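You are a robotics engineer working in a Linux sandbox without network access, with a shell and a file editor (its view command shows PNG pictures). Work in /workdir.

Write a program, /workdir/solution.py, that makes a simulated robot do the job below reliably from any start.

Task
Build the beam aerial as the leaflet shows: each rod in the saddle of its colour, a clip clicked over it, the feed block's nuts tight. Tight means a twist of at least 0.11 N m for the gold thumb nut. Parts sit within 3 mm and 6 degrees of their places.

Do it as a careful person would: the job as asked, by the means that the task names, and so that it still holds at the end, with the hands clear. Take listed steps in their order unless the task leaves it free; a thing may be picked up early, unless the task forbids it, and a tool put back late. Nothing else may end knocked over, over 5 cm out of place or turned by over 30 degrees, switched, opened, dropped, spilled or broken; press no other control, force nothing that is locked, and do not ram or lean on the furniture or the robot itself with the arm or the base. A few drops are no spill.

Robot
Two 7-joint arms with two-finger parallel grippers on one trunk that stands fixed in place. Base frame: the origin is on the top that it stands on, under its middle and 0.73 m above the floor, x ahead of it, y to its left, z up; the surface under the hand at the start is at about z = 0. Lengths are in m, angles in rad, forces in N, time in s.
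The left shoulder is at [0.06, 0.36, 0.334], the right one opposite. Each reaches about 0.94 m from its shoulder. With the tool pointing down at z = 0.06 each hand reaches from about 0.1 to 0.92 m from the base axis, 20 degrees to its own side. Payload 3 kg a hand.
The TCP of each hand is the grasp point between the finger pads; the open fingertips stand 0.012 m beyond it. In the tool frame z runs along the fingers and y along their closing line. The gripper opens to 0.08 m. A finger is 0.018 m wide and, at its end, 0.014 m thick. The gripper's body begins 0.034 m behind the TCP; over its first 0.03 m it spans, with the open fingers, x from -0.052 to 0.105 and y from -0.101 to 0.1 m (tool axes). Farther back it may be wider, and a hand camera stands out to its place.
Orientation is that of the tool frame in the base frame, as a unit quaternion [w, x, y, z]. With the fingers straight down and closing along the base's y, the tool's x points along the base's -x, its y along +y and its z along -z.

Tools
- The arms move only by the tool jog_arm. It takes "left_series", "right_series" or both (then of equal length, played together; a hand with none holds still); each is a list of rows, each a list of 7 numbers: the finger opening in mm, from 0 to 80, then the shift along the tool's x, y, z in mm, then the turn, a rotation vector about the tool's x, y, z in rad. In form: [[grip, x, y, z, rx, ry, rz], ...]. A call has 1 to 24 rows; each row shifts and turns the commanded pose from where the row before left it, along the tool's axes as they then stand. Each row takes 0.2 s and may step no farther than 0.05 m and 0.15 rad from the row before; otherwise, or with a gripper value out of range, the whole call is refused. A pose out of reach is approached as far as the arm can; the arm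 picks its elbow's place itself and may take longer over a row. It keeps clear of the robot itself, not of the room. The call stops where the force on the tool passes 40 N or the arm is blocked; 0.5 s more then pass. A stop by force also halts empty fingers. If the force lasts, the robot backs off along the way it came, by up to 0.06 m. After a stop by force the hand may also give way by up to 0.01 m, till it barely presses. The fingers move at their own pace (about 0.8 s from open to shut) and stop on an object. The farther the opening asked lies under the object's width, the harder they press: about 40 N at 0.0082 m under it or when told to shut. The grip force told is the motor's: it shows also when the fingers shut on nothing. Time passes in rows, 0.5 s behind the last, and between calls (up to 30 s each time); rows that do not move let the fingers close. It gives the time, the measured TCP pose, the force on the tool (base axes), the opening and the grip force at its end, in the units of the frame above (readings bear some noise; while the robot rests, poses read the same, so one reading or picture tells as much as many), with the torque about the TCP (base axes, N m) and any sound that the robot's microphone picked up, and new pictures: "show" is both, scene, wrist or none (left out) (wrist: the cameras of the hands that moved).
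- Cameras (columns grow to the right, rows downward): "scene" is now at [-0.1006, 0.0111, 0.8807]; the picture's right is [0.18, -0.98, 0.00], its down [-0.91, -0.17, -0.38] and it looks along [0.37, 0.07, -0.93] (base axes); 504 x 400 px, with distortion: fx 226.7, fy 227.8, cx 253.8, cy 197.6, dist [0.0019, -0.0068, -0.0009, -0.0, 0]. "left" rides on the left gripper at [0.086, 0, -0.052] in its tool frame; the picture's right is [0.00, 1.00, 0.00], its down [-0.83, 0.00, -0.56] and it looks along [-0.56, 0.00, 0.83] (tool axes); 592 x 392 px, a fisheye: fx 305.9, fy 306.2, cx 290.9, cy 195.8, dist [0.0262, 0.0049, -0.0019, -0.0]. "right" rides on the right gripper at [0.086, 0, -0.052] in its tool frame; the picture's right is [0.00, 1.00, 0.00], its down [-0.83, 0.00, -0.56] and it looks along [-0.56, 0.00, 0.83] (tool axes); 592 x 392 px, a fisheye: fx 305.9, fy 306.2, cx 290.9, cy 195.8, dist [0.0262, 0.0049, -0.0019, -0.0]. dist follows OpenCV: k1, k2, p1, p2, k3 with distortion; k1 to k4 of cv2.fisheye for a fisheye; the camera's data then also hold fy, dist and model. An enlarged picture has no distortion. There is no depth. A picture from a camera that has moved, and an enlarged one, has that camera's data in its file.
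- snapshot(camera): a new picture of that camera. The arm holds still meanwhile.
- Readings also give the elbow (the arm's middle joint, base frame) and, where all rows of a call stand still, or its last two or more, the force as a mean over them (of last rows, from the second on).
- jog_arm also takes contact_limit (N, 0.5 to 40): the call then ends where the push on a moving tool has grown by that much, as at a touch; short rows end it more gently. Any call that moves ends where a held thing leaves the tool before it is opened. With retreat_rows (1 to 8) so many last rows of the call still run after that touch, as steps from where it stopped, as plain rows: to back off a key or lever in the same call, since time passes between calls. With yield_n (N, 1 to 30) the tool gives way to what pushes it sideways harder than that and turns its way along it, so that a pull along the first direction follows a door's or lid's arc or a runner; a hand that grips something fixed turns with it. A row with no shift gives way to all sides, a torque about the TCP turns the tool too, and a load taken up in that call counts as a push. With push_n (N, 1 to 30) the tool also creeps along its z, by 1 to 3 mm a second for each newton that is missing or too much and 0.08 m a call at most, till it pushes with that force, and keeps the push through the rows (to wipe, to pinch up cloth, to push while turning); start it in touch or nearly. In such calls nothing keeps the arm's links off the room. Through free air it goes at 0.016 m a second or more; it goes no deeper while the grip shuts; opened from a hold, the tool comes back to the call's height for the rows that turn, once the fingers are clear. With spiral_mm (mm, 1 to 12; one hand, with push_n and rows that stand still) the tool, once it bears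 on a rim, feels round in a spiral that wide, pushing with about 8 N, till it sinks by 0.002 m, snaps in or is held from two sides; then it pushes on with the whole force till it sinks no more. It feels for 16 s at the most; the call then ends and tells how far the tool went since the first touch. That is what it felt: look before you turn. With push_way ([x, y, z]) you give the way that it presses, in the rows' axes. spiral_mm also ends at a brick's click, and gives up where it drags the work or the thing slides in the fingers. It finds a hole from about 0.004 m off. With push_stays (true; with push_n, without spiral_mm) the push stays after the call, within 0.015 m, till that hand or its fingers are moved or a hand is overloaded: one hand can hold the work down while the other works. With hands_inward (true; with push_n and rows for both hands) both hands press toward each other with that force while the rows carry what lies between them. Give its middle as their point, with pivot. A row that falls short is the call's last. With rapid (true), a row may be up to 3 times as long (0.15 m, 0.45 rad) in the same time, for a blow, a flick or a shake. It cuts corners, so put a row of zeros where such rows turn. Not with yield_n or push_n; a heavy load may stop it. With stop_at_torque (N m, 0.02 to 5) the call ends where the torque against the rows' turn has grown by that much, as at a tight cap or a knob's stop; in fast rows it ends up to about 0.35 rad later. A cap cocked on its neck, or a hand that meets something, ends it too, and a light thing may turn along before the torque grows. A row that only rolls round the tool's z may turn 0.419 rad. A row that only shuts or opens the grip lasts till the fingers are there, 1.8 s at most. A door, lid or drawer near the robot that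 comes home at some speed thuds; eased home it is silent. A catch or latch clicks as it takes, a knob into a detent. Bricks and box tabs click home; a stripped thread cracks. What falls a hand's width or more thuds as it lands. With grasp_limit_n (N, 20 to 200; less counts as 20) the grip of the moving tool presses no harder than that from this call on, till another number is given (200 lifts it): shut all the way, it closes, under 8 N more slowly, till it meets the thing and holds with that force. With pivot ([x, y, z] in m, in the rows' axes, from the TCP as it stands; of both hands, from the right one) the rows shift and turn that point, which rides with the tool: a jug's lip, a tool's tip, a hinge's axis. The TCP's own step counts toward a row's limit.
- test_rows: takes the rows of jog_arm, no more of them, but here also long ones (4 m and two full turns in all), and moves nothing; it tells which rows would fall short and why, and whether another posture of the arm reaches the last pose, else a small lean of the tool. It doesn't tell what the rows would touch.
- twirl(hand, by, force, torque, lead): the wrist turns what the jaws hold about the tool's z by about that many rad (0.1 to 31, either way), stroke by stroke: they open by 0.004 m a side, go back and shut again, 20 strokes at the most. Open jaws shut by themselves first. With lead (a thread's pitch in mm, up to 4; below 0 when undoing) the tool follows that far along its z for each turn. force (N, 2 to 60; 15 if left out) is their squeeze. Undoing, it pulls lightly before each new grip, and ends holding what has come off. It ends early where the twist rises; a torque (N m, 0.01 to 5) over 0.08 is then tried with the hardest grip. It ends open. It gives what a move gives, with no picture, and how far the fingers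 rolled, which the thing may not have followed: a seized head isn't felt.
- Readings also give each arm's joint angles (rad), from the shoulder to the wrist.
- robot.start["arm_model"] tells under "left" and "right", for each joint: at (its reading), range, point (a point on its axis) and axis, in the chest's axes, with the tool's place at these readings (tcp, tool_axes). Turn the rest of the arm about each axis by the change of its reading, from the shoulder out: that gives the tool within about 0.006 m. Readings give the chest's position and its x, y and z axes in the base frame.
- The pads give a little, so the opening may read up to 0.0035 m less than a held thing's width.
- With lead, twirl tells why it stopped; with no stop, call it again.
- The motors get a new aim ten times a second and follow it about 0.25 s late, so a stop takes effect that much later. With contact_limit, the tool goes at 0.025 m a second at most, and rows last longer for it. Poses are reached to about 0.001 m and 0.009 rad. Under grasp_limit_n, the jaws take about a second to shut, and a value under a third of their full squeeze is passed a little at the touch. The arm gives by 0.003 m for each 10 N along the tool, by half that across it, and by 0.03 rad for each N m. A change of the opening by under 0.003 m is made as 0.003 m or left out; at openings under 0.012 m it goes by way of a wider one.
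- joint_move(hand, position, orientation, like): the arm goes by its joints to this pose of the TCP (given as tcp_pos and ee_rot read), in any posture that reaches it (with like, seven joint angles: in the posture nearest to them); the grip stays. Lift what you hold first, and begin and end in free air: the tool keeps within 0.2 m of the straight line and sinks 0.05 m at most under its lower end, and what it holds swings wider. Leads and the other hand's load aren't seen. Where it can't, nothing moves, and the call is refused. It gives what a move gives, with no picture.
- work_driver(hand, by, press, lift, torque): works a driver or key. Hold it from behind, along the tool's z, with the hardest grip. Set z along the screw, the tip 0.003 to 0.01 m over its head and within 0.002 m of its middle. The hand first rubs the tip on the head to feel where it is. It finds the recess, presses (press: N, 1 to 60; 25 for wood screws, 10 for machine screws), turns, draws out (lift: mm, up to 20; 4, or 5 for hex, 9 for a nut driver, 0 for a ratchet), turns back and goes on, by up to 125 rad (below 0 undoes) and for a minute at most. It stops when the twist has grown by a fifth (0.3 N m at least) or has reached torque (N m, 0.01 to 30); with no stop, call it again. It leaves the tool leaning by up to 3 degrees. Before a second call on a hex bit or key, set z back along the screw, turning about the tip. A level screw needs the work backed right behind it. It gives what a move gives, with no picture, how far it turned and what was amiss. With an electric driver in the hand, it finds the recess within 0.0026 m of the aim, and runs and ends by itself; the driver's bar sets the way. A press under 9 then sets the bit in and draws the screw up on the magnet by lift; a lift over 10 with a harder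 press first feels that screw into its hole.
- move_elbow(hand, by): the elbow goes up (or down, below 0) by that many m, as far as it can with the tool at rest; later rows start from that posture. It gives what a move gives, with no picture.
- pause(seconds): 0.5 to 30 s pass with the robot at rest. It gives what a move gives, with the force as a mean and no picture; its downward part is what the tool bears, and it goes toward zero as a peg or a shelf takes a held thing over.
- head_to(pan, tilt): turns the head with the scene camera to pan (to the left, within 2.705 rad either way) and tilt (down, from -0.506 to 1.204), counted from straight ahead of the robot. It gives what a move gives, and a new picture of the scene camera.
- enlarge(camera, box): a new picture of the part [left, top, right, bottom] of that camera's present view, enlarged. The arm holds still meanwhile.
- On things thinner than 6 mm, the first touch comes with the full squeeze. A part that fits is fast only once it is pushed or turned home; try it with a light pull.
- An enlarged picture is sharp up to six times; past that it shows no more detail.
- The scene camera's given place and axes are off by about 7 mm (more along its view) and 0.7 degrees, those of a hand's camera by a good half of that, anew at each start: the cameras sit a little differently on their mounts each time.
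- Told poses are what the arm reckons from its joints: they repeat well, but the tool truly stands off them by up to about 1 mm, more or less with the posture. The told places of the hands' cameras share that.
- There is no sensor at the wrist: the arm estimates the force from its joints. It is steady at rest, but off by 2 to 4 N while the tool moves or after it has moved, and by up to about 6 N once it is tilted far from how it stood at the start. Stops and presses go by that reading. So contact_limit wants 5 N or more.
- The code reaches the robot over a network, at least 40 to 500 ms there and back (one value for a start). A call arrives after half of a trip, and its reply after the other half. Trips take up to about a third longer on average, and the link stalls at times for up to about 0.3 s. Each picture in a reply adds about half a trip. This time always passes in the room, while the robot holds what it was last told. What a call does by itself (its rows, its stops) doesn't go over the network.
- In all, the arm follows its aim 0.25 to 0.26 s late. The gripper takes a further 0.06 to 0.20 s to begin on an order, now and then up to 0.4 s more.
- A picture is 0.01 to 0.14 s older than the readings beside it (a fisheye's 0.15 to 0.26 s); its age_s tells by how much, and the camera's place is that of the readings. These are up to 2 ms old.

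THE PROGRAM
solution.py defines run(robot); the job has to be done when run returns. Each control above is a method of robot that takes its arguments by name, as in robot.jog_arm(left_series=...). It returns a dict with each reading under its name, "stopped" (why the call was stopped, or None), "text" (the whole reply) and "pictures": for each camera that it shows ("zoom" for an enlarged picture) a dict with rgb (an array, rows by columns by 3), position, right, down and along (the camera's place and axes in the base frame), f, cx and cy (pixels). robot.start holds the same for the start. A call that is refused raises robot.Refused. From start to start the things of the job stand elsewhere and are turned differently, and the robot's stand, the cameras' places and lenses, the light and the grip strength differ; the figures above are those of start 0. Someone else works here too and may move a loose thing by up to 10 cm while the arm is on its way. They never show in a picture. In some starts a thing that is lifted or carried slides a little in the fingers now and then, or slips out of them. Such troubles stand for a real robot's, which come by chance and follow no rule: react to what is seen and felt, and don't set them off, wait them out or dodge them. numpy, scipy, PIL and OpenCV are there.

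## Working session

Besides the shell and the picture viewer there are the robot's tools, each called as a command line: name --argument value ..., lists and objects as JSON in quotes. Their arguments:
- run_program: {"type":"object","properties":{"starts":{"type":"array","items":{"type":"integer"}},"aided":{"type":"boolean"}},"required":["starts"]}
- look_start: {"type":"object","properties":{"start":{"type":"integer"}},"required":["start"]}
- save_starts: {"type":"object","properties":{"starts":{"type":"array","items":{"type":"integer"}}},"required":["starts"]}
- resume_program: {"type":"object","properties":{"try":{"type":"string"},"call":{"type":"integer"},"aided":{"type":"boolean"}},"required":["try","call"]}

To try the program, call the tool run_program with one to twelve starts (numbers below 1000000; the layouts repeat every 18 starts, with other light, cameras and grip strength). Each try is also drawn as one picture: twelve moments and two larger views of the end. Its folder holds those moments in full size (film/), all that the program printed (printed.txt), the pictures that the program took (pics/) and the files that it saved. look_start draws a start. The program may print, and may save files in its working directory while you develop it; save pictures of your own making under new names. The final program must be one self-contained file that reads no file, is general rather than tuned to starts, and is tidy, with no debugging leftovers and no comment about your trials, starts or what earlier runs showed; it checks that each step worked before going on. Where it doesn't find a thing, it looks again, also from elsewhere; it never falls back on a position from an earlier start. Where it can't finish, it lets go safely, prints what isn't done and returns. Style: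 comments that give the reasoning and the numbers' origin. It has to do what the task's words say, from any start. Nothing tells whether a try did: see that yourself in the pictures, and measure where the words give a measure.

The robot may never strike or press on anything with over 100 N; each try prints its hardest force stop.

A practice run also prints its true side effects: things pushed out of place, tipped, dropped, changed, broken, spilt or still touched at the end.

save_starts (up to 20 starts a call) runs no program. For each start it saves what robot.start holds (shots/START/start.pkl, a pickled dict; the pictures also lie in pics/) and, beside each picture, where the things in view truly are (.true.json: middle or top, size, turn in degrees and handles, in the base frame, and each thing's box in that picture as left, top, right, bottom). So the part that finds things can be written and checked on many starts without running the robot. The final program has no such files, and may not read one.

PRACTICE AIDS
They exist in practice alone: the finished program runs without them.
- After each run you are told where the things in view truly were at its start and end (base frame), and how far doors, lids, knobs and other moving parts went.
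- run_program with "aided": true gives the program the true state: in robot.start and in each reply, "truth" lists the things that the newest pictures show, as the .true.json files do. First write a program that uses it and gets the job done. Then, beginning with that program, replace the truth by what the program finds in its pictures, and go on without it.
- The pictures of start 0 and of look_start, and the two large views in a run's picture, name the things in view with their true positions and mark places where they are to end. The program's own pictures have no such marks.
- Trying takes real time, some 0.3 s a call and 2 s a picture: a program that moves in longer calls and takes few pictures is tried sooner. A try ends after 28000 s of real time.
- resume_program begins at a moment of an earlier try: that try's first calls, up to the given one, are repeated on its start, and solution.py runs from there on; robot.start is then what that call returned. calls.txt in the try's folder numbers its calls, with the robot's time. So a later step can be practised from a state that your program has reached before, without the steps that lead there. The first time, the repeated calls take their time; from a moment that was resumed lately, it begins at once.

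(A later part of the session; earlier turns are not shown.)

```bash
cd /workdir; cat src/i_arm.py
```

```text
# ----------------------------------------------------------------------------------------
# One arm: its readings, moves and camera.
# ----------------------------------------------------------------------------------------

class Setback(Exception):
    """A step didn't work out; it can be planned anew from how things now stand. The weight
    tells how much that counts towards giving the step up."""

    def __init__(self, what, weight=1):
        super().__init__(what)
        self.weight = weight


class Arm:
    def __init__(self, robot, hand, room):
        self.robot, self.hand, self.room, self.chain = robot, hand, room, room.chains[hand]
        self.note(robot.start)
        self.aim, self.opening = self.tcp, min(self.width, 0.08)
        self.lens = robot.start["pictures"][hand]
        self.mount = inverse(self.tcp) @ View(self.lens).told
        self.fix = None  # the camera's true pose in the told one, once calibrated
        self.boom = None  # the boom's pose as this arm reckons it
        self.table = table_colour(self.lens["rgb"])
        self.other = None
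        self.park = self.joints
        self.arrived = True
        self.load, self.grip = None, None  # the part held and its pose in the tool frame

    def note(self, reply):
        w, x, y, z = reply[self.hand + "_ee_rot"]
        self.tcp = pose(reply[self.hand + "_tcp_pos"], Rotation.from_quat([x, y, z, w]).as_matrix())
        self.width = reply[self.hand + "_gripper_width"]
        self.joints = np.array(reply[self.hand + "_joint angles"])
        return reply

    def outline(self):
        """Points on the hand and on what it holds, in the tool frame."""
        if self.load is None:
            return hand_points(self.opening)
        return np.vstack([hand_points(self.width), carry(self.grip, SKINS[self.load.kind][::4])])

    def solids(self):
        """The hand as its own camera sees it: shapes and poses."""
        halves = [self.tcp, self.tcp @ turn(z=np.pi)]
        return ([(HALF_HAND[:3], T @ shift(y=self.width / 2)) for T in halves]
                + [(HALF_HAND[3:], T) for T in halves])

    def choose_park(self):
        """The idle arm waits high up and as far round to its own side as the wall allows. There
        it is out of the other arm's way and out of the head's view of the bench."""
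        for azimuth in np.arange(80, -61, -10) * DEG * np.sign(self.chain.shoulder[1]):
            at = self.chain.shoulder * [1, 1, 0] + carry(turn(z=azimuth), (0.4, 0, 0.72))
            T = downward(at, azimuth + np.pi / 2)
            found = self.room.wall_gap(carry(T, HAND_POINTS)).min() > 0.06 and self.posture(T)
            if found:
                self.park = found[1]
                return

    def link_gap(self, joints, other_joints):
        """The room left round the links from the elbow on, for a stack of postures. They stay
        above all that lies on the bench."""
        first, second, radius = self.chain.links(joints)
        link = np.array([2, 2, 3, 3, 3, 3, 4, 4, 5, 5])
        share = np.array([0, 1, 0, 0.25, 0.5, 0.75, 0, 1, 0, 1])[:, None]
        points = first[:, link] + share * (second - first)[:, link]
        gap = self.room.gap(points, self.other.chain.links(other_joints))
        return (np.minimum(gap, points[..., 2] - 0.04) - radius[link]).min(1)

    def posture(self, T, ways=(), spare=0.08):
        """The easiest posture at T from which the arm can follow each way, a list of poses,
        while the other arm is parked. Gives its cost and the joints at the first way's end."""
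        chain = self.chain

        def ranked(lasts):
            found = chain.postures(T, lasts)
            found = found[chain.spare(found) > spare]
            strain = chain.strain(found)
            found, strain = found[strain < 5], strain[strain < 5]
            gap = self.link_gap(found, self.other.park) if len(found) else strain
            cost = strain + 0.5 * ramp(gap, 0.03, 0)
            return [(cost[k], found[k]) for k in np.argsort(cost) if gap[k] > 0]

        coarse = ranked(np.arange(chain.low[6], chain.high[6], 4 * DEG))
        if not coarse:
            return None
        fine = ranked(coarse[0][1][6] + np.linspace(-3, 3, 25) * DEG)
        for cost, joints in fine[:1] + coarse[2:14:4]:
            ends = [self.traced(joints, T, way, spare) for way in ways or [[]]]
            if all(end is not None for end in ends):
                return cost, ends[0]
        return None

    def traced(self, joints, T, way, spare):
        """The joints after jogging from T along the way, or None if something is in the way."""
        passed = [joints]
        for A, B in zip([T, *way], way):
            for step in between(A, B, 0.05, 0.3):
                passed.append(self.chain.follow(passed[-1], step))
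                if passed[-1] is None or self.chain.spare(passed[-1]) < spare / 2:
                    return None
        return passed[-1] if self.link_gap(np.array(passed), self.other.park).min() > 0 else None

    def route(self, goal, seed=0):
        """Postures that lead to the goal on straight lines in joint space, high enough over the
        bench and clear of the big things, or None."""
        outline, other = self.outline(), self.other.chain.links(self.other.joints)

        def gap(path):
            tools = self.chain.forward(path)[0]
            points = outline @ tools[:, :3, :3].transpose(0, 2, 1) + tools[:, None, :3, 3]
            height = points[..., 2].min(1) - 0.08
            return np.min([height, self.room.gap(points, other).min(1),
                           self.link_gap(path, self.other.joints)], 0)

        def clear(a, b):
            share = np.linspace(0, 1, int(np.abs(b - a).max() / 0.1) + 6)[:, None]
            # 15 mm to spare, but for the first and last stretch if an end has less.
            need = np.minimum(0.015, np.minimum(ends[0] + 0.02 * norm(a + share * (b - a) - start),
                                                ends[1] + 0.02 * norm(a + share * (b - a) - goal)))
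            return all((gap((a + share * (b - a))[k::3]) > need[k::3] - 0.004).all() for k in range(3))

        start = self.joints
        ends = gap(np.array([start, goal]))
        if not seed and clear(start, goal):
            return [goal]
        rng = np.random.default_rng(seed)
        vias = start + rng.uniform(0, 1, (400, 1)) * (goal - start)
        vias += rng.normal(0, 1, vias.shape) * rng.uniform(0.05, 0.7, (400, 1))
        vias = vias.clip(self.chain.low + 0.1, self.chain.high - 0.1)
        vias = vias[np.argsort(norm(vias - start) + norm(vias - goal))]
        tilts = self.chain.forward(np.vstack([start, goal, vias]))[0][:, 2, 2]
        vias = vias[tilts[2:] < tilts[:2].max() + 0.25]  # The hand keeps pointing down.
        vias = vias[gap(vias) > 0.02]
        firsts, lasts = [], []
        for via in vias:
            onward, back = clear(start, via), clear(via, goal)
            if onward and back:
                return [via, goal]
            firsts += [via] * onward
            lasts += [via] * back
        for first, last in itertools.product(firsts[:12], lasts[:12]):
            if clear(first, last):
                return [first, last, goal]
        return None

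    def swing(self, joints, halvings=1):
        """Goes to a posture by joint_move and tells whether that was allowed. It refuses to stray
        far from the straight line, so a long way may take two calls."""
        T = self.chain.forward(joints)[0]
        try:
            reply = self.note(self.robot.joint_move(
                hand=self.hand, position=T[:3, 3].tolist(), like=joints.tolist(),
                orientation=np.roll(Rotation.from_matrix(T[:3, :3]).as_quat(), 1).tolist()))
        except self.robot.Refused:
            halfway = (self.joints + joints) / 2
            return halvings > 0 and all(self.swing(q, halvings - 1) for q in (halfway, joints))
        self.arrived = not reply["stopped"] and apart(self.tcp, T)[0] < 0.005
        self.aim = T if self.arrived else self.tcp
        self.check_load()
        if not self.arrived:
            raise Setback(f"the {self.hand} arm was stopped: {reply['stopped']}")
        return True

    def travel(self, joints):
        """Parks the other arm and goes to the posture."""
        self.other.move_to(self.other.park)
        self.move_to(joints)

    def stands_at(self, joints):
        """Joints 1 and 3 can make up for each other, so it is the links that count."""
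        here, there = (self.chain.forward(q) for q in (self.joints, joints))
        return np.abs(here[0] - there[0]).max() < 0.012 and norm(here[1] - there[1]).max() < 0.02

    def is_near(self, T):
        distance, angle = apart(self.tcp, T)
        return distance < 0.025 and angle < 16 * DEG

    def move_to(self, joints):
        if self.stands_at(joints):
            return
        self.rise()
        for seed in range(5):
            route = self.route(joints, seed)
            if route and all(self.swing(via) for via in route):
                return
        raise Setback(f"no way for the {self.hand} arm")

    def check_load(self):
        """The thinnest hold, on a rod's shaft, is 6 mm wide."""
        if self.load and self.width < 2 * MM:
            self.room.parts.remove(self.load)
            self.load = None
            raise Setback("the part slipped out of the fingers")

    def rise(self):
        above = raised(self.aim, self.outline())
        if above[2, 3] - self.aim[2, 3] > 0.008:
            self.go(above)

    def go(self, *poses, step=0.035, opening=None, still=0, **more):
        """Jogs through the poses, then stands for some rows. Gives the reply; self.arrived
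        tells whether the tool got there."""
        if opening is not None:
            self.opening = opening
        moves = []
        for goal in poses:
            for T in between(self.aim, goal, step, 0.12):
                move = inverse(self.aim) @ T
                moves.append([*move[:3, 3] / MM, *rotvec(move)])
                self.aim = T
        rows = [[float(v) for v in (self.opening / MM, *move)] for move in moves + [[0] * 6] * still]
        for first in range(0, len(rows), 24):  # A call takes 24 rows at the most.
            reply = self.note(self.robot.jog_arm(
                **{self.hand + "_series": rows[first:first + 24]}, **more))
            if reply["stopped"]:
                break
        distance, angle = apart(self.aim, self.tcp)
        self.arrived = not reply["stopped"] and distance < 2.5 * MM and angle < 1.5 * DEG
        if not self.arrived:
            self.aim = self.tcp  # Rows go on from where the arm stopped.
        self.check_load()
        return reply

    def press(self, force, **more):
        """Pushes along the tool's z and eases off again. Gives the reply to the push, and the
        tool's pose under it."""
        reply, pressed = self.go(still=8, push_n=force, **more), self.tcp
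        # The arm gives by 0.3 mm to the N, so its aim has gone that much deeper than the tool.
        self.aim = self.tcp @ shift(z=0.3 * MM * force)
        self.go(self.tcp @ shift(z=0.5 * MM), step=3 * MM)
        self.aim = self.tcp
        return reply, pressed

    def jaws(self, opening):
        return self.go(opening=opening, still=1)

    def camera_at(self, T):
        """The hand's camera as it would stand with the tool at T."""
        told = T @ self.mount
        axes = dict(zip(("right", "down", "along", "position"), told[:3].T))
        return View({**self.lens, **axes}, self.fix)

    def look(self, points=None):
        """A picture, enlarged round the points if any are given."""
        if points is None:
            return View(self.robot.snapshot(camera=self.hand)["pictures"][self.hand], self.fix)
        return enlarged(self.robot, self.hand, self.camera_at(self.tcp), points, self.fix)


def enlarged(robot, camera, view, points, fix):
    """A new, square picture of the part of the view that shows the points."""
    pixels = view.project(points)
    low, high = pixels.min(0), pixels.max(0)
    half = np.clip((high - low).max() / 2, view.size[0] / 12, view.size.min() / 2)
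    middle = np.clip((low + high) / 2, half, view.size - half)
    frame = [int(v) for v in (*middle - half, *middle + half)]
    return View(robot.enlarge(camera=camera, box=frame)["pictures"]["zoom"], fix)
```

```bash
cd /workdir; cat src/j_plan.py
```

```text
# ----------------------------------------------------------------------------------------
# Planning the next move of a part. A part that can be taken from straight above goes to its
# seat. One that lies awkwardly is first moved to open bench; one on its side is tipped upright.
# ----------------------------------------------------------------------------------------

SIZE = {kind: np.ptp(corners, axis=0) for kind, corners in CORNERS.items()}
PLAY = 10 * MM  # how much wider than the part the jaws open


class Grasp:
    """A way to take a resting part. gripped is the part's pose once the jaws have shut. If it
    were set down on the same spot, the tool would end at down and the part at rest."""

    def __init__(self, cost, tool, width, opening, gripped, down=None, rest=None):
        self.cost, self.tool, self.width, self.opening = cost, tool, width, min(opening, 0.08)
        self.gripped = gripped
        self.down = tool if down is None else down
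        self.rest = gripped if rest is None else rest
        self.grip = inverse(tool) @ gripped


def fitting_grasps(kind, P):
    """Grasps from straight above, with the fingertips high enough to clear the seat. The block
    is taken beside its rods, across its width; the others across their x."""
    if P[2, 2] < 0.9:
        return
    if kind == "block":
        holds = [((x, 0, 8), yaw, 28) for x in (-22, 22) for yaw in (90, 270)]
    elif kind == "nut":
        holds = [((0, 0, 9), yaw, 17.5) for yaw in range(0, 360, 30)]
    elif kind == "clip":
        holds = [((0, 0, 10.5), yaw, 27) for yaw in (0, 180)]
    else:
        holds = [((0, 0, 12.5), yaw, 14) for yaw in (0, 180)]
    for at, yaw, width in holds:
        yield Grasp(0, P @ downward(np.array(at) * MM, yaw * DEG), width * MM, width * MM + PLAY, P)


def tipping_grasps(kind, P):
    """Grasps that turn a clip or nut by a quarter towards upright. The hand can lean 50 degrees
    with its camera up and 30 with it down before it nears the bench; the part falls the last 10."""
    if P[2, 2] > 0.9:
        return
    if P[2, 2] > -0.9:
        tops = [unit(P[:3, 2] * [1, 1, 0])]
    else:
        tops = [(P @ turn(z=a * DEG))[:3, 1] for a in range(0, 360, 30 if kind == "nut" else 180)]
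    middle = P[:3, 3]
    for top, lean in itertools.product(tops, (50 * DEG, -30 * DEG)):
        axis = np.cross(top, UP)
        rest = resting(kind, about(middle, 90 * DEG * axis) @ P)
        tipped = resting(kind, about(middle, 80 * DEG * axis) @ P)
        # The TCP is 17.5 mm up both before and after, which keeps the fingertips 3 mm up.
        at = middle + (17.5 * MM - middle[2]) * UP + (17.5 * MM - rest[2, 3]) * top
        tool = downward(at, bearing(axis) + np.pi * (lean > 0)) @ turn(y=lean)
        width = np.ptp(carry(P, CORNERS[kind]) @ axis)
        yield Grasp(0.2 * (lean < 0), tool, width, width + PLAY, P, tipped @ inverse(P) @ tool, rest)


def moving_grasps(kind, P):
    """All grasps that are good enough to move a part, the plainest first. Leaning and rolling
    keep the hand's wide body off the boom; a skewed grasp turns the part as the jaws shut."""
    # Each hold: cost, place, direction of the closing line, width, most skew and most roll.
    x, y = P[:3, 0], P[:3, 1]
    if kind == "nut" and abs(P[2, 2]) > 0.9:
        holds = [(0, 0 * x, np.cos(a) * x + np.sin(a) * y, 17.5, 0, 8) for a in np.arange(12) * 15 * DEG]
    elif kind in ("nut", "clip"):
        holds = [(0.3 * k, 0 * x, P[:3, k], SIZE[kind][k] / MM, 24, 16)
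                 for k in range(3) if abs(P[2, k]) < 0.5]
    elif kind == "block":
        holds = [(0, s * 24 * x, y, 28, 12, 0) for s in (-1, 1)] + [(0.3, 0 * x, x, 68, 0, 0)]
        holds += [(0.4 + abs(s) / 100, s * y, x, 6, 12, 24) for s in (-74, -55, -30, 30, 55, 74)]
    else:
        end = ROD_LENGTH[kind] / 2 - 8
        holds = [(0, 0 * x, x, 14, 12, 8)]
        holds += [(0.2 + abs(s) / 200, s * y, x, 7, 12, 24) for s in (-end, -45, -25, 25, 45, end)]
    choices = [(hold[0] + (lean / 50) ** 2 + (roll / 14) ** 2 + (skew / 18) ** 2, k, flip, lean, roll, skew)
               for k, hold in enumerate(holds) for flip in (0, 180) for lean in (0, 18, 34, 48, -15, -28)
               for skew in range(-hold[4], hold[4] + 1, 12) for roll in range(-hold[5], hold[5] + 1, 8)]
    for cost, k, flip, lean, roll, skew in sorted(choices):
        at, width = P[:3, 3] + holds[k][1] * MM, holds[k][3] * MM
        opening = max(width + PLAY + (0.4 * abs(skew) + 0.25 * abs(roll)) * MM, 0.018)
        tool = (downward(at, bearing(holds[k][2]) + (flip + skew) * DEG)
                @ turn(x=roll * DEG) @ turn(y=lean * DEG) @ shift(z=-6 * MM))
        tips = carry(tool, hand_points(opening)[HAND_TRAVEL[:, 1] != 0])[:, 2].min()
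        # A rolled hand's lower finger rises as it shuts, so it may start nearer the bench.
        tool = shift(z=(3 - abs(roll) / 24) * MM - tips) @ tool
        yield Grasp(cost, tool, width, opening, about(at, skew * DEG * UP) @ P)


class Move:
    """One pick and place. Ways are lists of poses that start low and end at travel height."""

    def __init__(self, part, arm, grasp, cost, joints, way_in, way_out):
        self.part, self.arm, self.grasp, self.cost, self.joints = part, arm, grasp, cost, joints
        self.way_in, self.way_out = way_in, way_out
        self.seated = None  # the part's pose in the boom's frame, if it goes to its seat
        self.rest = self.way_down = self.way_off = None  # else its next pose on the bench
        self.next_joints = None


class Planner:
    def __init__(self, room, arms, bench, barred, part, seat):
        self.room, self.arms, self.part, self.kind = room, arms, part, part.kind
        self.seat, self.bench, self.barred = seat, bench, barred
        self.now, self.later = room.cloud(part), room.cloud(part, finished=True)
        self.seatings = {}

    def free(self, way, opening, cloud, margin):
        """Whether the hand can follow the way without touching the bench or what lies on it."""
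        if carry(way[0], hand_points(opening))[:, 2].min() < 1.5 * MM:
            return False
        near = cloud.data[cloud.query_ball_point(way[0][:3, 3], 0.17)]
        steps = [way[0]] + [T for A, B in zip(way, way[1:]) for T in between(A, B, 0.012, 0.1)]
        return all(hand_gap(T, opening, near) > margin for T in steps)

    def approach(self, tool, opening, P, cloud, margin):
        """The open hand's way up from a part at P: back along the fingers first, or straight."""
        if hand_gap(tool, opening, carry(P, SKINS[self.kind])) < 1 * MM:
            return None
        for back in (0.025, 0.0) if tool[2, 2] > -0.99 else (0.0,):
            way = [tool, tool @ shift(z=-back)]
            way.append(raised(way[-1], hand_points(opening)))
            if self.free(way, opening, cloud, margin):
                return way
        return None

    def carried(self, grasp):
        return np.vstack([hand_points(grasp.width), carry(grasp.grip, CORNERS[self.kind])])

    def departure(self, grasp, cloud, margin):
        """The way out with the part: straight up, or first level out from under the boom, with a
        turn if the part is hemmed in."""
        held = carry(grasp.grip, SKINS[self.kind])
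        at_rest = cloud.query(carry(self.part.pose, SKINS[self.kind]))[0].min()
        # Between two skins the distance reads up to 2.5 mm too long.
        need = min(margin + 2.5 * MM, at_rest - 0.5 * MM)
        low = shift(z=3 * MM) @ grasp.tool
        for spin, length in itertools.product((0, 20, -20, 40, -40), (0, 0.025, 0.05, 0.08, 0.12)):
            for a in range(0, 360 if length else 1, 30):
                slide = length * (self.room.boom @ turn(z=a * DEG))[:3, 0]
                out = pose(slide) @ about(low[:3, 3], spin * DEG * UP) @ low
                passed = itertools.chain(
                    (shift(z=z * MM) @ out for z in (36, 24, *range(0, 80, 4))),
                    (T for B in [out] for T in between(low, B, 0.004, 0.03)))
                if all(cloud.query(carry(T, held), distance_upper_bound=0.02)[0].min() > need
                       for T in passed):
                    way = [low, out, raised(out, self.carried(grasp))]
                    if self.free(way, grasp.width, cloud, min(margin, 2 * MM)):
                        return way
        return None

    def reach(self, arm, ways, outlines, easy):
        """The arm's cost and joints for ways that begin at one pose, or None. Where easy, with
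        enough in hand that a part some mm off its place can still be reached."""
        other = arm.other.chain.links(arm.other.park)
        for way, outline in zip(ways, outlines):
            points = np.vstack([carry(T, outline) for T in way])
            if self.room.gap(points, other).min() < 0.012 * easy:
                return None
        found = arm.posture(ways[0][0], [way[1:] for way in ways], 0.2 if easy else 0.12)
        return found if found and found[0] < (1.0 if easy else 5.0) else None

    def takes(self, grasp, P, arms, margin, easy=False):
        """A move for each of the arms that can take the part at P with the grasp."""
        cloud = self.later if easy else self.now
        way_in = self.approach(grasp.tool, grasp.opening, P, cloud, margin)
        if way_in is None:
            return []
        arms = [arm for arm in arms if norm(grasp.tool[:3, 3] - arm.chain.shoulder) < 0.95
                and not self.barred(arm, grasp.tool)]
        arms = [arm for arm in arms if self.reach(arm, [way_in], [hand_points(grasp.opening)], easy)]
        way_out = arms and self.departure(grasp, cloud, margin)
        if not way_out or self.view_of(arms[0], way_in[-1], P) < 0.5:
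            return []
        moves = []
        for arm in arms:
            found = self.reach(arm, [way_in, way_out], [hand_points(grasp.opening), self.carried(grasp)], easy)
            if found:
                # Time counts a little: a rad of travel takes 1.5 s.
                cost = grasp.cost + found[0] + 0.1 * np.abs(found[1] - arm.joints).max()
                cost += 0.4 * (not arm.other.stands_at(arm.other.park)) - 0.3 * arm.is_near(way_in[-1])
                moves.append(Move(self.part, arm, grasp, cost, found[1], way_in, way_out))
        return moves

    def view_of(self, arm, T, P):
        """The share of the part that the camera would see with the tool at T."""
        view, points = arm.camera_at(T), carry(P, SKINS[self.kind][::5])
        things = [(SHAPES[kind], T) for kind, T in self.room.things(self.part)
                  if kind == "boom" or T[2, 3] > 0.03]
        return np.mean(view.shows(view.project(points)) & ~hidden(view.eye, points, things))

    def seating(self, arm, grip):
        """The easiest way for the arm to hold the part over its seat: cost, joints and pose."""
        if self.kind == "nut":  # round, so any grip comes to the same
            grip = inverse(downward(inverse(grip)[:3, 3], 0))
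        key = arm.hand, tuple(np.round(grip, 3).ravel())
        if key not in self.seatings:
            found = []
            for yaw in range(0, 360, 90 if self.kind == "nut" else 180):
                tool = self.room.boom @ self.seat.pose @ turn(z=yaw * DEG) @ inverse(grip)
                outline = np.vstack([hand_points(0.04), carry(grip, CORNERS[self.kind])])
                reach = not self.barred(arm, tool) and self.reach(
                    arm, [[tool, raised(tool, outline)]], [outline], False)
                if reach:
                    found.append((*reach, tool))
            self.seatings[key] = found
        return self.seatings[key]

    def fittings(self, P, arms, margin, easy=False):
        """Moves that take the part from P to its seat."""
        for grasp in fitting_grasps(self.kind, P):
            able = [arm for arm in arms if self.seating(arm, grasp.grip)]
            for move in self.takes(grasp, P, able, margin, easy) if able else []:
                cost, move.next_joints, tool = min(
                    self.seating(move.arm, grasp.grip),
                    key=lambda found: found[0] + 0.1 * np.abs(found[1] - move.joints).max())
                move.cost += cost + 0.1 * np.abs(move.next_joints - move.joints).max()
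                move.seated = inverse(self.room.boom) @ tool @ grasp.grip
                yield move

    def ready(self, P, arms):
        """Whether one of the arms can easily get the part further from P."""
        tippings = (self.takes(grasp, P, arms, 8 * MM, True) for grasp in tipping_grasps(self.kind, P))
        return any(self.fittings(P, arms, 8 * MM, True)) or any(tippings)

    def stage(self, move):
        """Finds the move a spot on the bench from which the part is ready to go on, if
        possible in the same hand. Tells whether there is one."""
        arm, grasp = move.arm, move.grasp
        here, goal = grasp.rest[:3, 3] * [1, 1, 0], (self.room.boom @ self.seat.pose)[:3, 3]
        spots = self.bench.spots()
        # The hand wants about 0.13 m from tall things and 0.09 m from other parts, and an arm
        # is at ease about 0.5 m from its shoulder.
        tall = self.later.data[:, 2] > 0.025
        to_tall, to_low = (cKDTree(self.later.data[some, :2]).query(spots[:, :2])[0] for some in (tall, ~tall))
        to_tall = np.minimum(to_tall, capsule_gap(spots, *self.room.trunk) - 0.03)
        effort = (0.4 * norm(spots - here) + 0.3 * norm(spots - goal)
                  + 0.6 * ramp(to_tall, 0.13, 0.03) + 0.4 * ramp(to_low, 0.09, 0.03)
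                  + 2 * ramp(np.abs(norm((spots - arm.chain.shoulder)[:, :2]) - 0.52), 0.1, 0.6))
        yaws = np.arange(-180, 180, 30) * DEG
        effort = effort[:, None] + 0.03 * np.abs(yaws)
        effort += np.random.default_rng(0).uniform(0, 0.25, effort.shape)  # for variety early on
        fallback, tried = None, 0
        for index in np.argsort(effort, axis=None)[:1500]:
            level = pose(spots[index // len(yaws)], yaws[index % len(yaws)] * UP) @ pose(-here)
            rest, tool = level @ grasp.rest, level @ grasp.down
            points = carry(rest, SKINS[self.kind][::4])
            if self.later.query(points, distance_upper_bound=0.03)[0].min() < 0.025 or not self.bench.bears(points):
                continue
            way = self.approach(tool, grasp.opening, level @ grasp.down @ grasp.grip, self.now, 8 * MM)
            if way is None or self.barred(arm, tool):
                continue
            down = [tool, raised(tool, self.carried(grasp))]
            found = self.reach(arm, [down, way], [self.carried(grasp), hand_points(grasp.opening)], False)
            tried += 1
            if found and found[0] < 2:
                choice = rest, down, way, found[1]
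                if self.ready(rest, [arm]):
                    fallback = choice
                    break
                if fallback is None and self.ready(rest, [arm.other]):
                    fallback = choice
            if tried > (50 if fallback else 200):
                break
        if fallback:
            move.rest, move.way_down, move.way_off, move.next_joints = fallback
        return bool(fallback)

    def best(self, grasps, margin):
        """The cheapest move with one of the grasps that has a spot to go to."""
        moves = []
        for grasp in grasps:
            if len(moves) > 11 or (moves and grasp.cost > min(move.cost for move in moves) - 0.3):
                break
            moves += self.takes(grasp, self.part.pose, self.arms, margin)
        return next((move for move in sorted(moves, key=lambda move: move.cost)[:4]
                     if self.stage(move)), None)

    def fitting_move(self, most=3.5):
        moves = [move for move in self.fittings(self.part.pose, self.arms, 4 * MM) if move.cost < most]
        return min(moves, key=lambda move: move.cost, default=None)

    def tipping_move(self):
        return self.best(tipping_grasps(self.kind, self.part.pose), 5 * MM)

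    def clearing_move(self):
        P = self.part.pose
        return self.best(moving_grasps(self.kind, P), 5 * MM) or self.best(moving_grasps(self.kind, P), 2 * MM)

    def stays_free(self):
        """Whether the part can still be taken with ease once the aerial is finished."""
        P = self.part.pose
        if self.later.query(carry(P, SKINS[self.kind]))[0].min() > 0.13:
            return True
        for grasp in itertools.takewhile(lambda grasp: grasp.cost < 0.6, moving_grasps(self.kind, P)):
            if self.takes(grasp, P, self.arms, 8 * MM, True):
                return True
        return False
```

```bash
cd /workdir; cat src/k_sight.py
```

```text
# ----------------------------------------------------------------------------------------
# Looking: the boom and the leaflet first, then the cameras' errors, then the parts.
# ----------------------------------------------------------------------------------------

SADDLES = [solid for solid in SHAPES["boom"] if solid.stuff in COLOURS and solid.reach > 0.02]
BOOM_ROOM = box((-258, 232), 30, (30, WALL), "pale")
MOSAIC_ZOOM = 4  # gives about a pixel to the mm on the bench
# Big and gaudy parts are looked for first, so that a rod's tip isn't taken for a nut, nor its
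# shaft for a clip. Each has the stuff and the size of the blob that gives it away.
MARKS = {"block": ("black", 0.03), **{colour: (colour, 0.016) for colour in COLOURS},
         "nut": ("gold", 0.016), "clip": ("pale", 0.024)}
# The score by colour times the share of edges found is 0.5 to 0.8 for a part in plain view,
# and under 0.3 for a stray blob.
SURE = 0.33


def lying(kind):
    """The ways a part can lie on the bench, the likeliest first, each at all its yaws."""
    if kind == "clip":  # on its side, its legs, its back or one leg
        ways = [((90, 0), 360, 15), ((0, 0), 180, 15), ((180, 0), 180, 15), ((0, 90), 360, 15)]
    elif kind == "nut":
        ways = [((0, 0), 1, 1), ((180, 0), 1, 1), ((90, 0), 360, 20)]
    else:
        ways = [((0, 0), 180, 4)]
    return [[resting(kind, turn(z=yaw * DEG) @ turn(x * DEG, y * DEG)) for yaw in range(0, span, step)]
            for (x, y), span, step in ways]


LYING = {kind: lying(kind) for kind in MARKS}


def level_spread(length, angle):
    return [length, length, 0, 0, 0, angle]


def identify(survey, kind, centre, slack, favoured=None):
    """How well a part of that kind fits the picture near the centre, and its pose. Of two ways
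    of lying that look alike, the favoured pose's wins, or else the likeliest."""
    matches = [survey.match(SHAPES[kind], poses, centre * [1, 1, 0], slack)[0] for poses in LYING[kind]]
    up = (matches[0][1] if favoured is None else favoured)[2, :3]
    best = 0.0, None
    for score, T in matches:
        if score < max(SURE, 0.7 * max(score for score, _ in matches)):
            continue
        angle = {"clip": 14, "nut": 14 * (abs(T[2, 2]) < 0.5)}.get(kind, 4) * DEG
        for size in (1, 0.4):
            T, share = fit(survey.view, SHAPES[kind], T, level_spread(3.5 * MM * size, angle * size),
                           blockers=survey.blockers)
        alike = np.abs(T[2, :2] ** 2 - up[:2] ** 2).max() < 0.5 or kind == "nut"
        worth = score * share * (1.0 if alike and abs(T[2, 2] - up[2]) < 0.5 else 0.92)
        best = max(best, (worth, T), key=lambda found: found[0])
    return best


def place_boom(view, table, guess, blockers):
    """The boom's pose in the view of a camera that may be 30 mm off, and the share found."""
    turns = [turn(z=bearing(guess[:3, 0]) + a * DEG) for a in (-2, -1, 0, 1, 2)]
    T = Survey(view, table).match(SADDLES, turns, guess[:3, 3] * [1, 1, 0], 0.032, 2 * MM)[0][1]
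    for length, angle in ((10 * MM, 1.5 * DEG), (2 * MM, 0.7 * DEG)):
        T, share = fit(view, SHAPES["boom"], T, [length] * 3 + [angle] * 3, blockers=blockers)
    return T, share


def distance_to(cells):
    return 0.01 * cv2.distanceTransform((~cells).astype(np.uint8), cv2.DIST_L2, 3)


class Bench:
    """A map of the bench in cells of 10 mm, with the boom in its middle."""

    def __init__(self, room):
        self.room = room
        steps = np.arange(-100, 100) * 0.01
        self.cells = carry(room.boom, np.stack(np.meshgrid(steps, steps, [0]), -1)[:, :, 0])
        self.bare, self.taken = (np.zeros(self.cells.shape[:2], bool) for _ in range(2))
        self.free = None  # how far round each cell a part can be set down

    def clear_view(self, view):
        """The cells that are near enough, and seen steeply enough, to find a part on them."""
        sight = self.cells - view.eye
        return (view.f[0] / norm(sight) > 650) & (unit(sight)[..., 2] < -0.45)

    def note(self, survey):
        """Takes in a survey from which all known things are hidden. Gives the cells it shows."""
        room, maps, view = self.room, survey.maps, survey.view
        seen = self.clear_view(view) & (survey.at("seen", self.cells) > 0.99)
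        # The bench's pale rim, widened to a cell, parts it from brown things beyond.
        size = int(0.006 * view.f[0] / view.eye[2]) * 2 + 1
        maps["bare"] = cv2.erode(np.maximum(maps["table"], 1 - maps["seen"]), np.ones((size, size)))
        maps["plain"] = maps["table"] + maps["pale"]
        self.bare |= seen & (survey.at("bare", self.cells) > 0.5) & (room.wall_gap(self.cells) > 0)
        self.taken |= seen & (survey.at("plain", self.cells) < 0.3)
        # The top is the rectangle round the broad bare stretches that hang together at the boom.
        labels = cv2.connectedComponents((distance_to(~self.bare) > 0.025).astype(np.uint8))[1]
        rows, columns = np.nonzero(np.isin(labels, labels[70:130, 70:130]) & (labels > 0))
        top = np.zeros_like(self.bare)
        top[rows.min() - 2:rows.max() + 3, columns.min() - 2:columns.max() + 3] = True
        # Strange things on it are those bigger than a part that is still to be found.
        strange = self.taken & ~self.bare & (distance_to(~top) > 0.015)
        strange[strange] = cKDTree(np.vstack([carry(T, SKINS[kind]) for kind, T in room.things()])[:, :2]
                                   ).query(self.cells[strange][:, :2])[0] > 0.03
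        _, labels, stats, _ = cv2.connectedComponentsWithStats(strange.astype(np.uint8))
        strange &= stats[labels, cv2.CC_STAT_AREA] > 20
        room.clutter = np.vstack([self.cells[strange] + z * UP for z in (0.01, 0.03, 0.05, 0.07)])
        # Holes of up to 50 mm are where known parts lay. Keep well off edges and strange things.
        known = distance_to(distance_to(self.bare) > 0.026) > 0.026
        self.free = np.minimum(distance_to(~known), distance_to(strange | ~top) - 0.07)
        return distance_to(~seen) > 0.02

    def spots(self):
        return self.cells[::3, ::3][self.free[::3, ::3] > 0.045]

    def bears(self, points):
        columns, rows = np.rint(carry(inverse(self.room.boom), points)[:, :2] / 0.01 + 100).astype(int).T
        return self.free[rows.clip(0, 199), columns.clip(0, 199)].min() > 0.015


class Sight:
    def __init__(self, robot, room, arms):
        self.robot, self.room, self.arms = robot, room, arms
        self.scene, self.fix = robot.start["pictures"]["scene"], None
        self.table = table_colour(self.scene["rgb"])
        self.bench = None
        self.phantoms = []  # kinds and places of finds that a close look didn't bear out

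    def turn_head(self, pan, tilt):
        self.scene = self.robot.head_to(pan=pan, tilt=tilt)["pictures"]["scene"]
        self.table = table_colour(self.scene["rgb"])

    def survey(self, view, arm=None, without=None):
        """The survey of the head's view or the arm's, less the robot and all known things."""
        survey = Survey(view, arm.table if arm else self.table)
        links = [[column[:5 if each is arm else 7] for column in each.chain.links(each.joints)]
                 for each in self.arms]
        survey.hide([], 0, [np.concatenate(column) for column in zip(*links)])
        survey.hide([], 14 * MM, self.room.trunk)
        survey.hide(self.room.solids(without), 2.5 * MM)
        survey.hide(arm.solids() if arm else [], 1 * MM)
        return survey

    def find_fixtures(self):
        """Finds the boom and the leaflet in the head's picture, turning the head if need be. That
        is good to 20 mm before the camera is calibrated, which is enough to move the arms."""
        room = self.room
        for head in (None, (0, 1.2), (0.5, 1.0), (-0.5, 1.0)):
            if head:
                self.turn_head(*head)
            survey = Survey(View(self.scene, self.fix), self.table)
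            score, boom = find_boom(survey)
            if score < 0.3:  # A stray blob of one colour gives a sixth.
                continue
            room.boom = boom if self.fix is None else room.boom
            turns = [turn(z=bearing(boom[:3, 0]) + a * DEG) for a in range(-12, 13, 3)]
            T = boom @ shift(y=0.2)  # It stands somewhere behind the boom and faces it.
            for slack in (0.24, 0.03):
                score, T = survey.match(SHAPES["leaflet"], turns, T[:3, 3], slack, 6 * MM)[0]
            if score > 0.35:
                room.leaflet = fit(survey.view, SHAPES["leaflet"], T, level_spread(0.015, 3 * DEG))[0]
                return
        raise Setback("the boom and the leaflet aren't to be seen")

    def calibrate_hand(self, arm):
        """Looks at the boom from four sides, two heights and both ends; that tells the camera's
        error on its mount from the boom's pose."""
        room, stands = self.room, []
        parked = arm.other.chain.links(arm.other.park)
        for side in range(4):
            choices = []
            for x in (-0.14, -0.05, 0.04, 0.12):
                T = downward(carry(room.boom, (x, 0, 0.13 + 0.07 * (side % 2))),
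                             bearing(room.boom[:3, 0]) + side * np.pi / 2)
                found = room.gap(carry(T, hand_points(0.08)), parked).min() > 0.02 and arm.posture(T, spare=0.2)
                if found:
                    choices.append((found[0] + (2 if side < 2 else -2) * x, found[1]))
            stands += sorted(choices, key=lambda pair: pair[0])[:1]
        seen = []
        for _, joints in sorted(stands, key=lambda pair: -pair[1][6]):
            try:
                arm.travel(joints)
            except Setback:
                continue
            along = (arm.tcp - room.boom)[:3, 3] @ room.boom[:3, 0]
            view = arm.look(carry(room.boom, [(along + x, 0, 0.05) for x in (-0.11, 0.11)]))
            arm.table = table_colour(view.rgb)
            T, share = place_boom(view, arm.table, room.boom, arm.solids())
            if share > 0.4:
                seen.append((view, T, arm.solids()))
        if len(seen) < 2:
            raise Setback(f"the {arm.hand} hand's camera doesn't see the boom")
        arm.fix, arm.boom = calibrate(*zip(*seen))

    def mosaic(self):
        """The head's view of the bench within the arms' reach, put together from enlarged tiles."""
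        view = View(self.scene, self.fix)
        ground = np.array([(x, y, z) for x in np.arange(-0.06, 0.9, 0.02)
                           for y in np.arange(-0.74, 0.75, 0.02) for z in (0, 0.04)])
        ground = ground[(self.room.wall_gap(ground) > 0) & (norm(ground) < 0.9)]
        pixels = view.project(ground).clip(0, view.size - 1)
        low, high = pixels.min(0), pixels.max(0)
        focal = MOSAIC_ZOOM * view.f[0]
        centre, size = MOSAIC_ZOOM * (view.centre - low), (MOSAIC_ZOOM * (high - low)).astype(int)
        lens = {name: self.scene[name] for name in ("position", "right", "down", "along")}
        lens.update(f=focal, cx=centre[0], cy=centre[1], rgb=np.zeros((size[1], size[0], 3), np.uint8))
        flat = (np.stack(np.meshgrid(*map(np.arange, size)), -1) - centre) / focal
        points = carry(view.told, np.dstack([flat, np.ones(size[::-1])]))
        counts = np.ceil(size / view.size[0]).astype(int)
        for index in itertools.product(*map(range, counts)):
            first, last = size * index // counts, size * np.add(index, 1) // counts
            # Tiles overlap a little, since the enlarged picture is free of the lens's distortion.
            frame = np.r_[low + first / MOSAIC_ZOOM - 4, low + last / MOSAIC_ZOOM + 4]
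            frame = frame.clip(0, np.tile(view.size, 2)).astype(int).tolist()
            tile = View(self.robot.enlarge(camera="scene", box=frame)["pictures"]["zoom"])
            part = np.s_[first[1]:last[1], first[0]:last[0]]
            lens["rgb"][part] = cv2.remap(tile.rgb, tile.project(points[part]).astype(np.float32), None,
                                          cv2.INTER_CUBIC, borderMode=cv2.BORDER_REPLICATE)
        return View(lens, self.fix)

    def overview(self):
        """Parks the arms and looks for the missing parts from the head. The first time, the
        boom, whose pose the hands have measured, calibrates the head's camera."""
        for arm in self.arms:
            arm.move_to(arm.park)
        self.turn_head(0, 1.2)
        view = self.mosaic()
        if self.bench is None:
            T, share = place_boom(view, self.table, self.room.boom, [])
            self.fix = calibrate([view], [T], [[]], self.room.boom)[0] if share > 0.4 else np.eye(4)
            view = View(view.picture, self.fix)
            self.bench = Bench(self.room)
        self.find_fixtures()
        return self.gather(self.survey(view))

    def missing(self, kind):
        return sum(seat.kind == kind for seat in SEATS) - sum(part.kind == kind for part in self.room.parts)

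    def gather(self, survey):
        """Notes the missing parts that the survey shows. Gives the cells that it shows clearly."""
        for kind, (stuff, size) in MARKS.items():
            if not self.missing(kind):
                continue
            blobs = [blob for blob in survey.blobs(stuff, 0.01, size)
                     if self.room.wall_gap(blob) > 0 and capsule_gap(blob, *self.room.trunk) > -0.01]
            if kind in COLOURS:  # A blob may be a rod's tip, with the hub hidden.
                blobs += [(a + b) / 2 for a, b in itertools.combinations(blobs[:6], 2)
                          if abs(norm(a - b) - (ROD_LENGTH[kind] - 14) * MM) < 0.01]
            finds = [identify(survey, kind, blob, 0.4 * size) for blob in blobs[:30]]
            for worth, T in sorted(finds, key=lambda found: -found[0]):
                if worth < SURE or not self.missing(kind):
                    break
                doubts = sum(other == kind and norm(at - T[:3, 3]) < 0.012 for other, at in self.phantoms)
                twin = any(norm((part.pose - T)[:3, 3]) < 0.016 for part in self.room.loose(kind))
                if worth > SURE + 0.15 * doubts and not twin:
                    print("found", kind, round(worth, 2), T[:3, 3], T[2, :3].round())
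                    self.room.parts.append(Part(kind, T))
                    survey.hide([(SHAPES[kind], T)], 2.5 * MM)
        return self.bench.note(survey)

    def all_found(self):
        return not any(self.missing(kind) for kind in MARKS)

    def best_stand(self, odds):
        """The arm, and its posture, whose camera has most of the odds in view; and those cells."""
        room, some = self.room, odds > 0.02 * odds.max()
        some[1::2] = some[:, 1::2] = False
        cells, stands = self.bench.cells[some] + 0.008 * UP, []
        walls = [([BOOM_ROOM], room.boom), (SHAPES["leaflet"], room.leaflet)]
        for spot, yaw in itertools.product(self.bench.cells[30:135:10, 30:175:10].reshape(-1, 3), range(0, 360, 45)):
            T = downward(spot + 0.19 * UP, yaw * DEG)
            view = self.arms[0].camera_at(T)
            near = np.nonzero((norm(cells - view.eye) < 0.4) & view.shows(view.project(cells), 25))[0]
            rays = view.eye + np.linspace(0.3, 0.95, 5)[:, None, None] * (cells[near] - view.eye)
            near = near[~hidden(view.eye, cells[near], walls) & (capsule_gap(rays, *room.trunk).min(0) > 0)]
            stands.append((odds[some][near].sum(), T, cells[near]))
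        choices = []
        for gain, T, cells in sorted(stands, key=lambda stand: -stand[0]):
            if not gain or (choices and gain < 0.7 * max(choice[0] for choice in choices)):
                break
            for arm in self.arms:
                parked = arm.other.chain.links(arm.other.park)
                found = room.gap(carry(T, hand_points(0.08)), parked).min() > 0.02 and arm.posture(T, spare=0.15)
                if found and found[0] < 1.5:
                    choices.append((gain * (0.75 if arm.stands_at(arm.park) else 1), arm, found[1], cells))
        return max(choices, key=lambda choice: choice[0])[1:] if choices else None

    def comb(self, odds, views, found):
        """Looks with the hands' cameras where the odds of a find are best, till found()."""
        odds = odds * (self.room.wall_gap(self.bench.cells) > 0) * (capsule_gap(self.bench.cells, *self.room.trunk) > 0)
        odds *= LEAFLET_ROOM.gap(carry(inverse(self.room.leaflet), self.bench.cells + MM * UP)) > 0
        odds *= self.bench.cells[..., 0] > -0.06  # The robot stands at the bench's front edge.
        for _ in range(views):
            stand = None if found() else self.best_stand(odds)
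            if stand is None:
                return
            arm, joints, cells = stand
            odds[cKDTree(cells).query(self.bench.cells, distance_upper_bound=0.03)[0] < 1] *= 0.3
            try:
                arm.travel(joints)
            except Setback:
                continue
            odds[self.gather(self.survey(arm.look(), arm))] *= 0.05

    def search(self, found, near=None):
        """Looks for missing parts till found(): first near a place, if one is given; then from the
        head; then with the hands, above all where the head doesn't see."""
        if near is not None:
            self.comb(np.exp(-0.5 * (norm((self.bench.cells - near)[..., :2]) / 0.08) ** 2), 2, found)
        if not found():
            seen = self.overview()
            odds = np.exp(-0.5 * (norm(self.bench.cells - self.room.boom[:3, 3]) / 0.25) ** 2)
            self.comb(odds * np.where(seen, 0.03, 1), 14, found)

    def examine(self, arm, part):
        """Measures a loose part from close by. One that isn't there is struck off the list."""
        corners = carry(part.pose, CORNERS[part.kind])
        view = arm.look(np.vstack([corners + 0.018 * way for way in np.r_[np.eye(3)[:2], -np.eye(3)[:2]]]))
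        survey = self.survey(view, arm, part)
        if resting(part.kind, part.pose)[2, 3] < part.pose[2, 3] - 0.02:  # It lies on the aerial.
            T, worth = fit(view, SHAPES[part.kind], part.pose, [4 * MM] * 3 + [8 * DEG] * 3, blockers=survey.blockers)
            worth *= 0.6
        else:
            worth, T = identify(survey, part.kind, part.pose[:3, 3], 0.014, part.pose)
        print("examine", part.kind, arm.hand, round(worth, 2), T is not None and ((T - part.pose)[:3, 3] / MM, T[2, :3]))
        if worth > 0.8 * SURE:
            part.pose = T
            return
        self.room.parts.remove(part)
        self.phantoms.append((part.kind, part.pose[:3, 3]))
        self.gather(self.survey(arm.look(), arm))
        raise Setback(f"the {part.kind} part isn't where it was seen")
```

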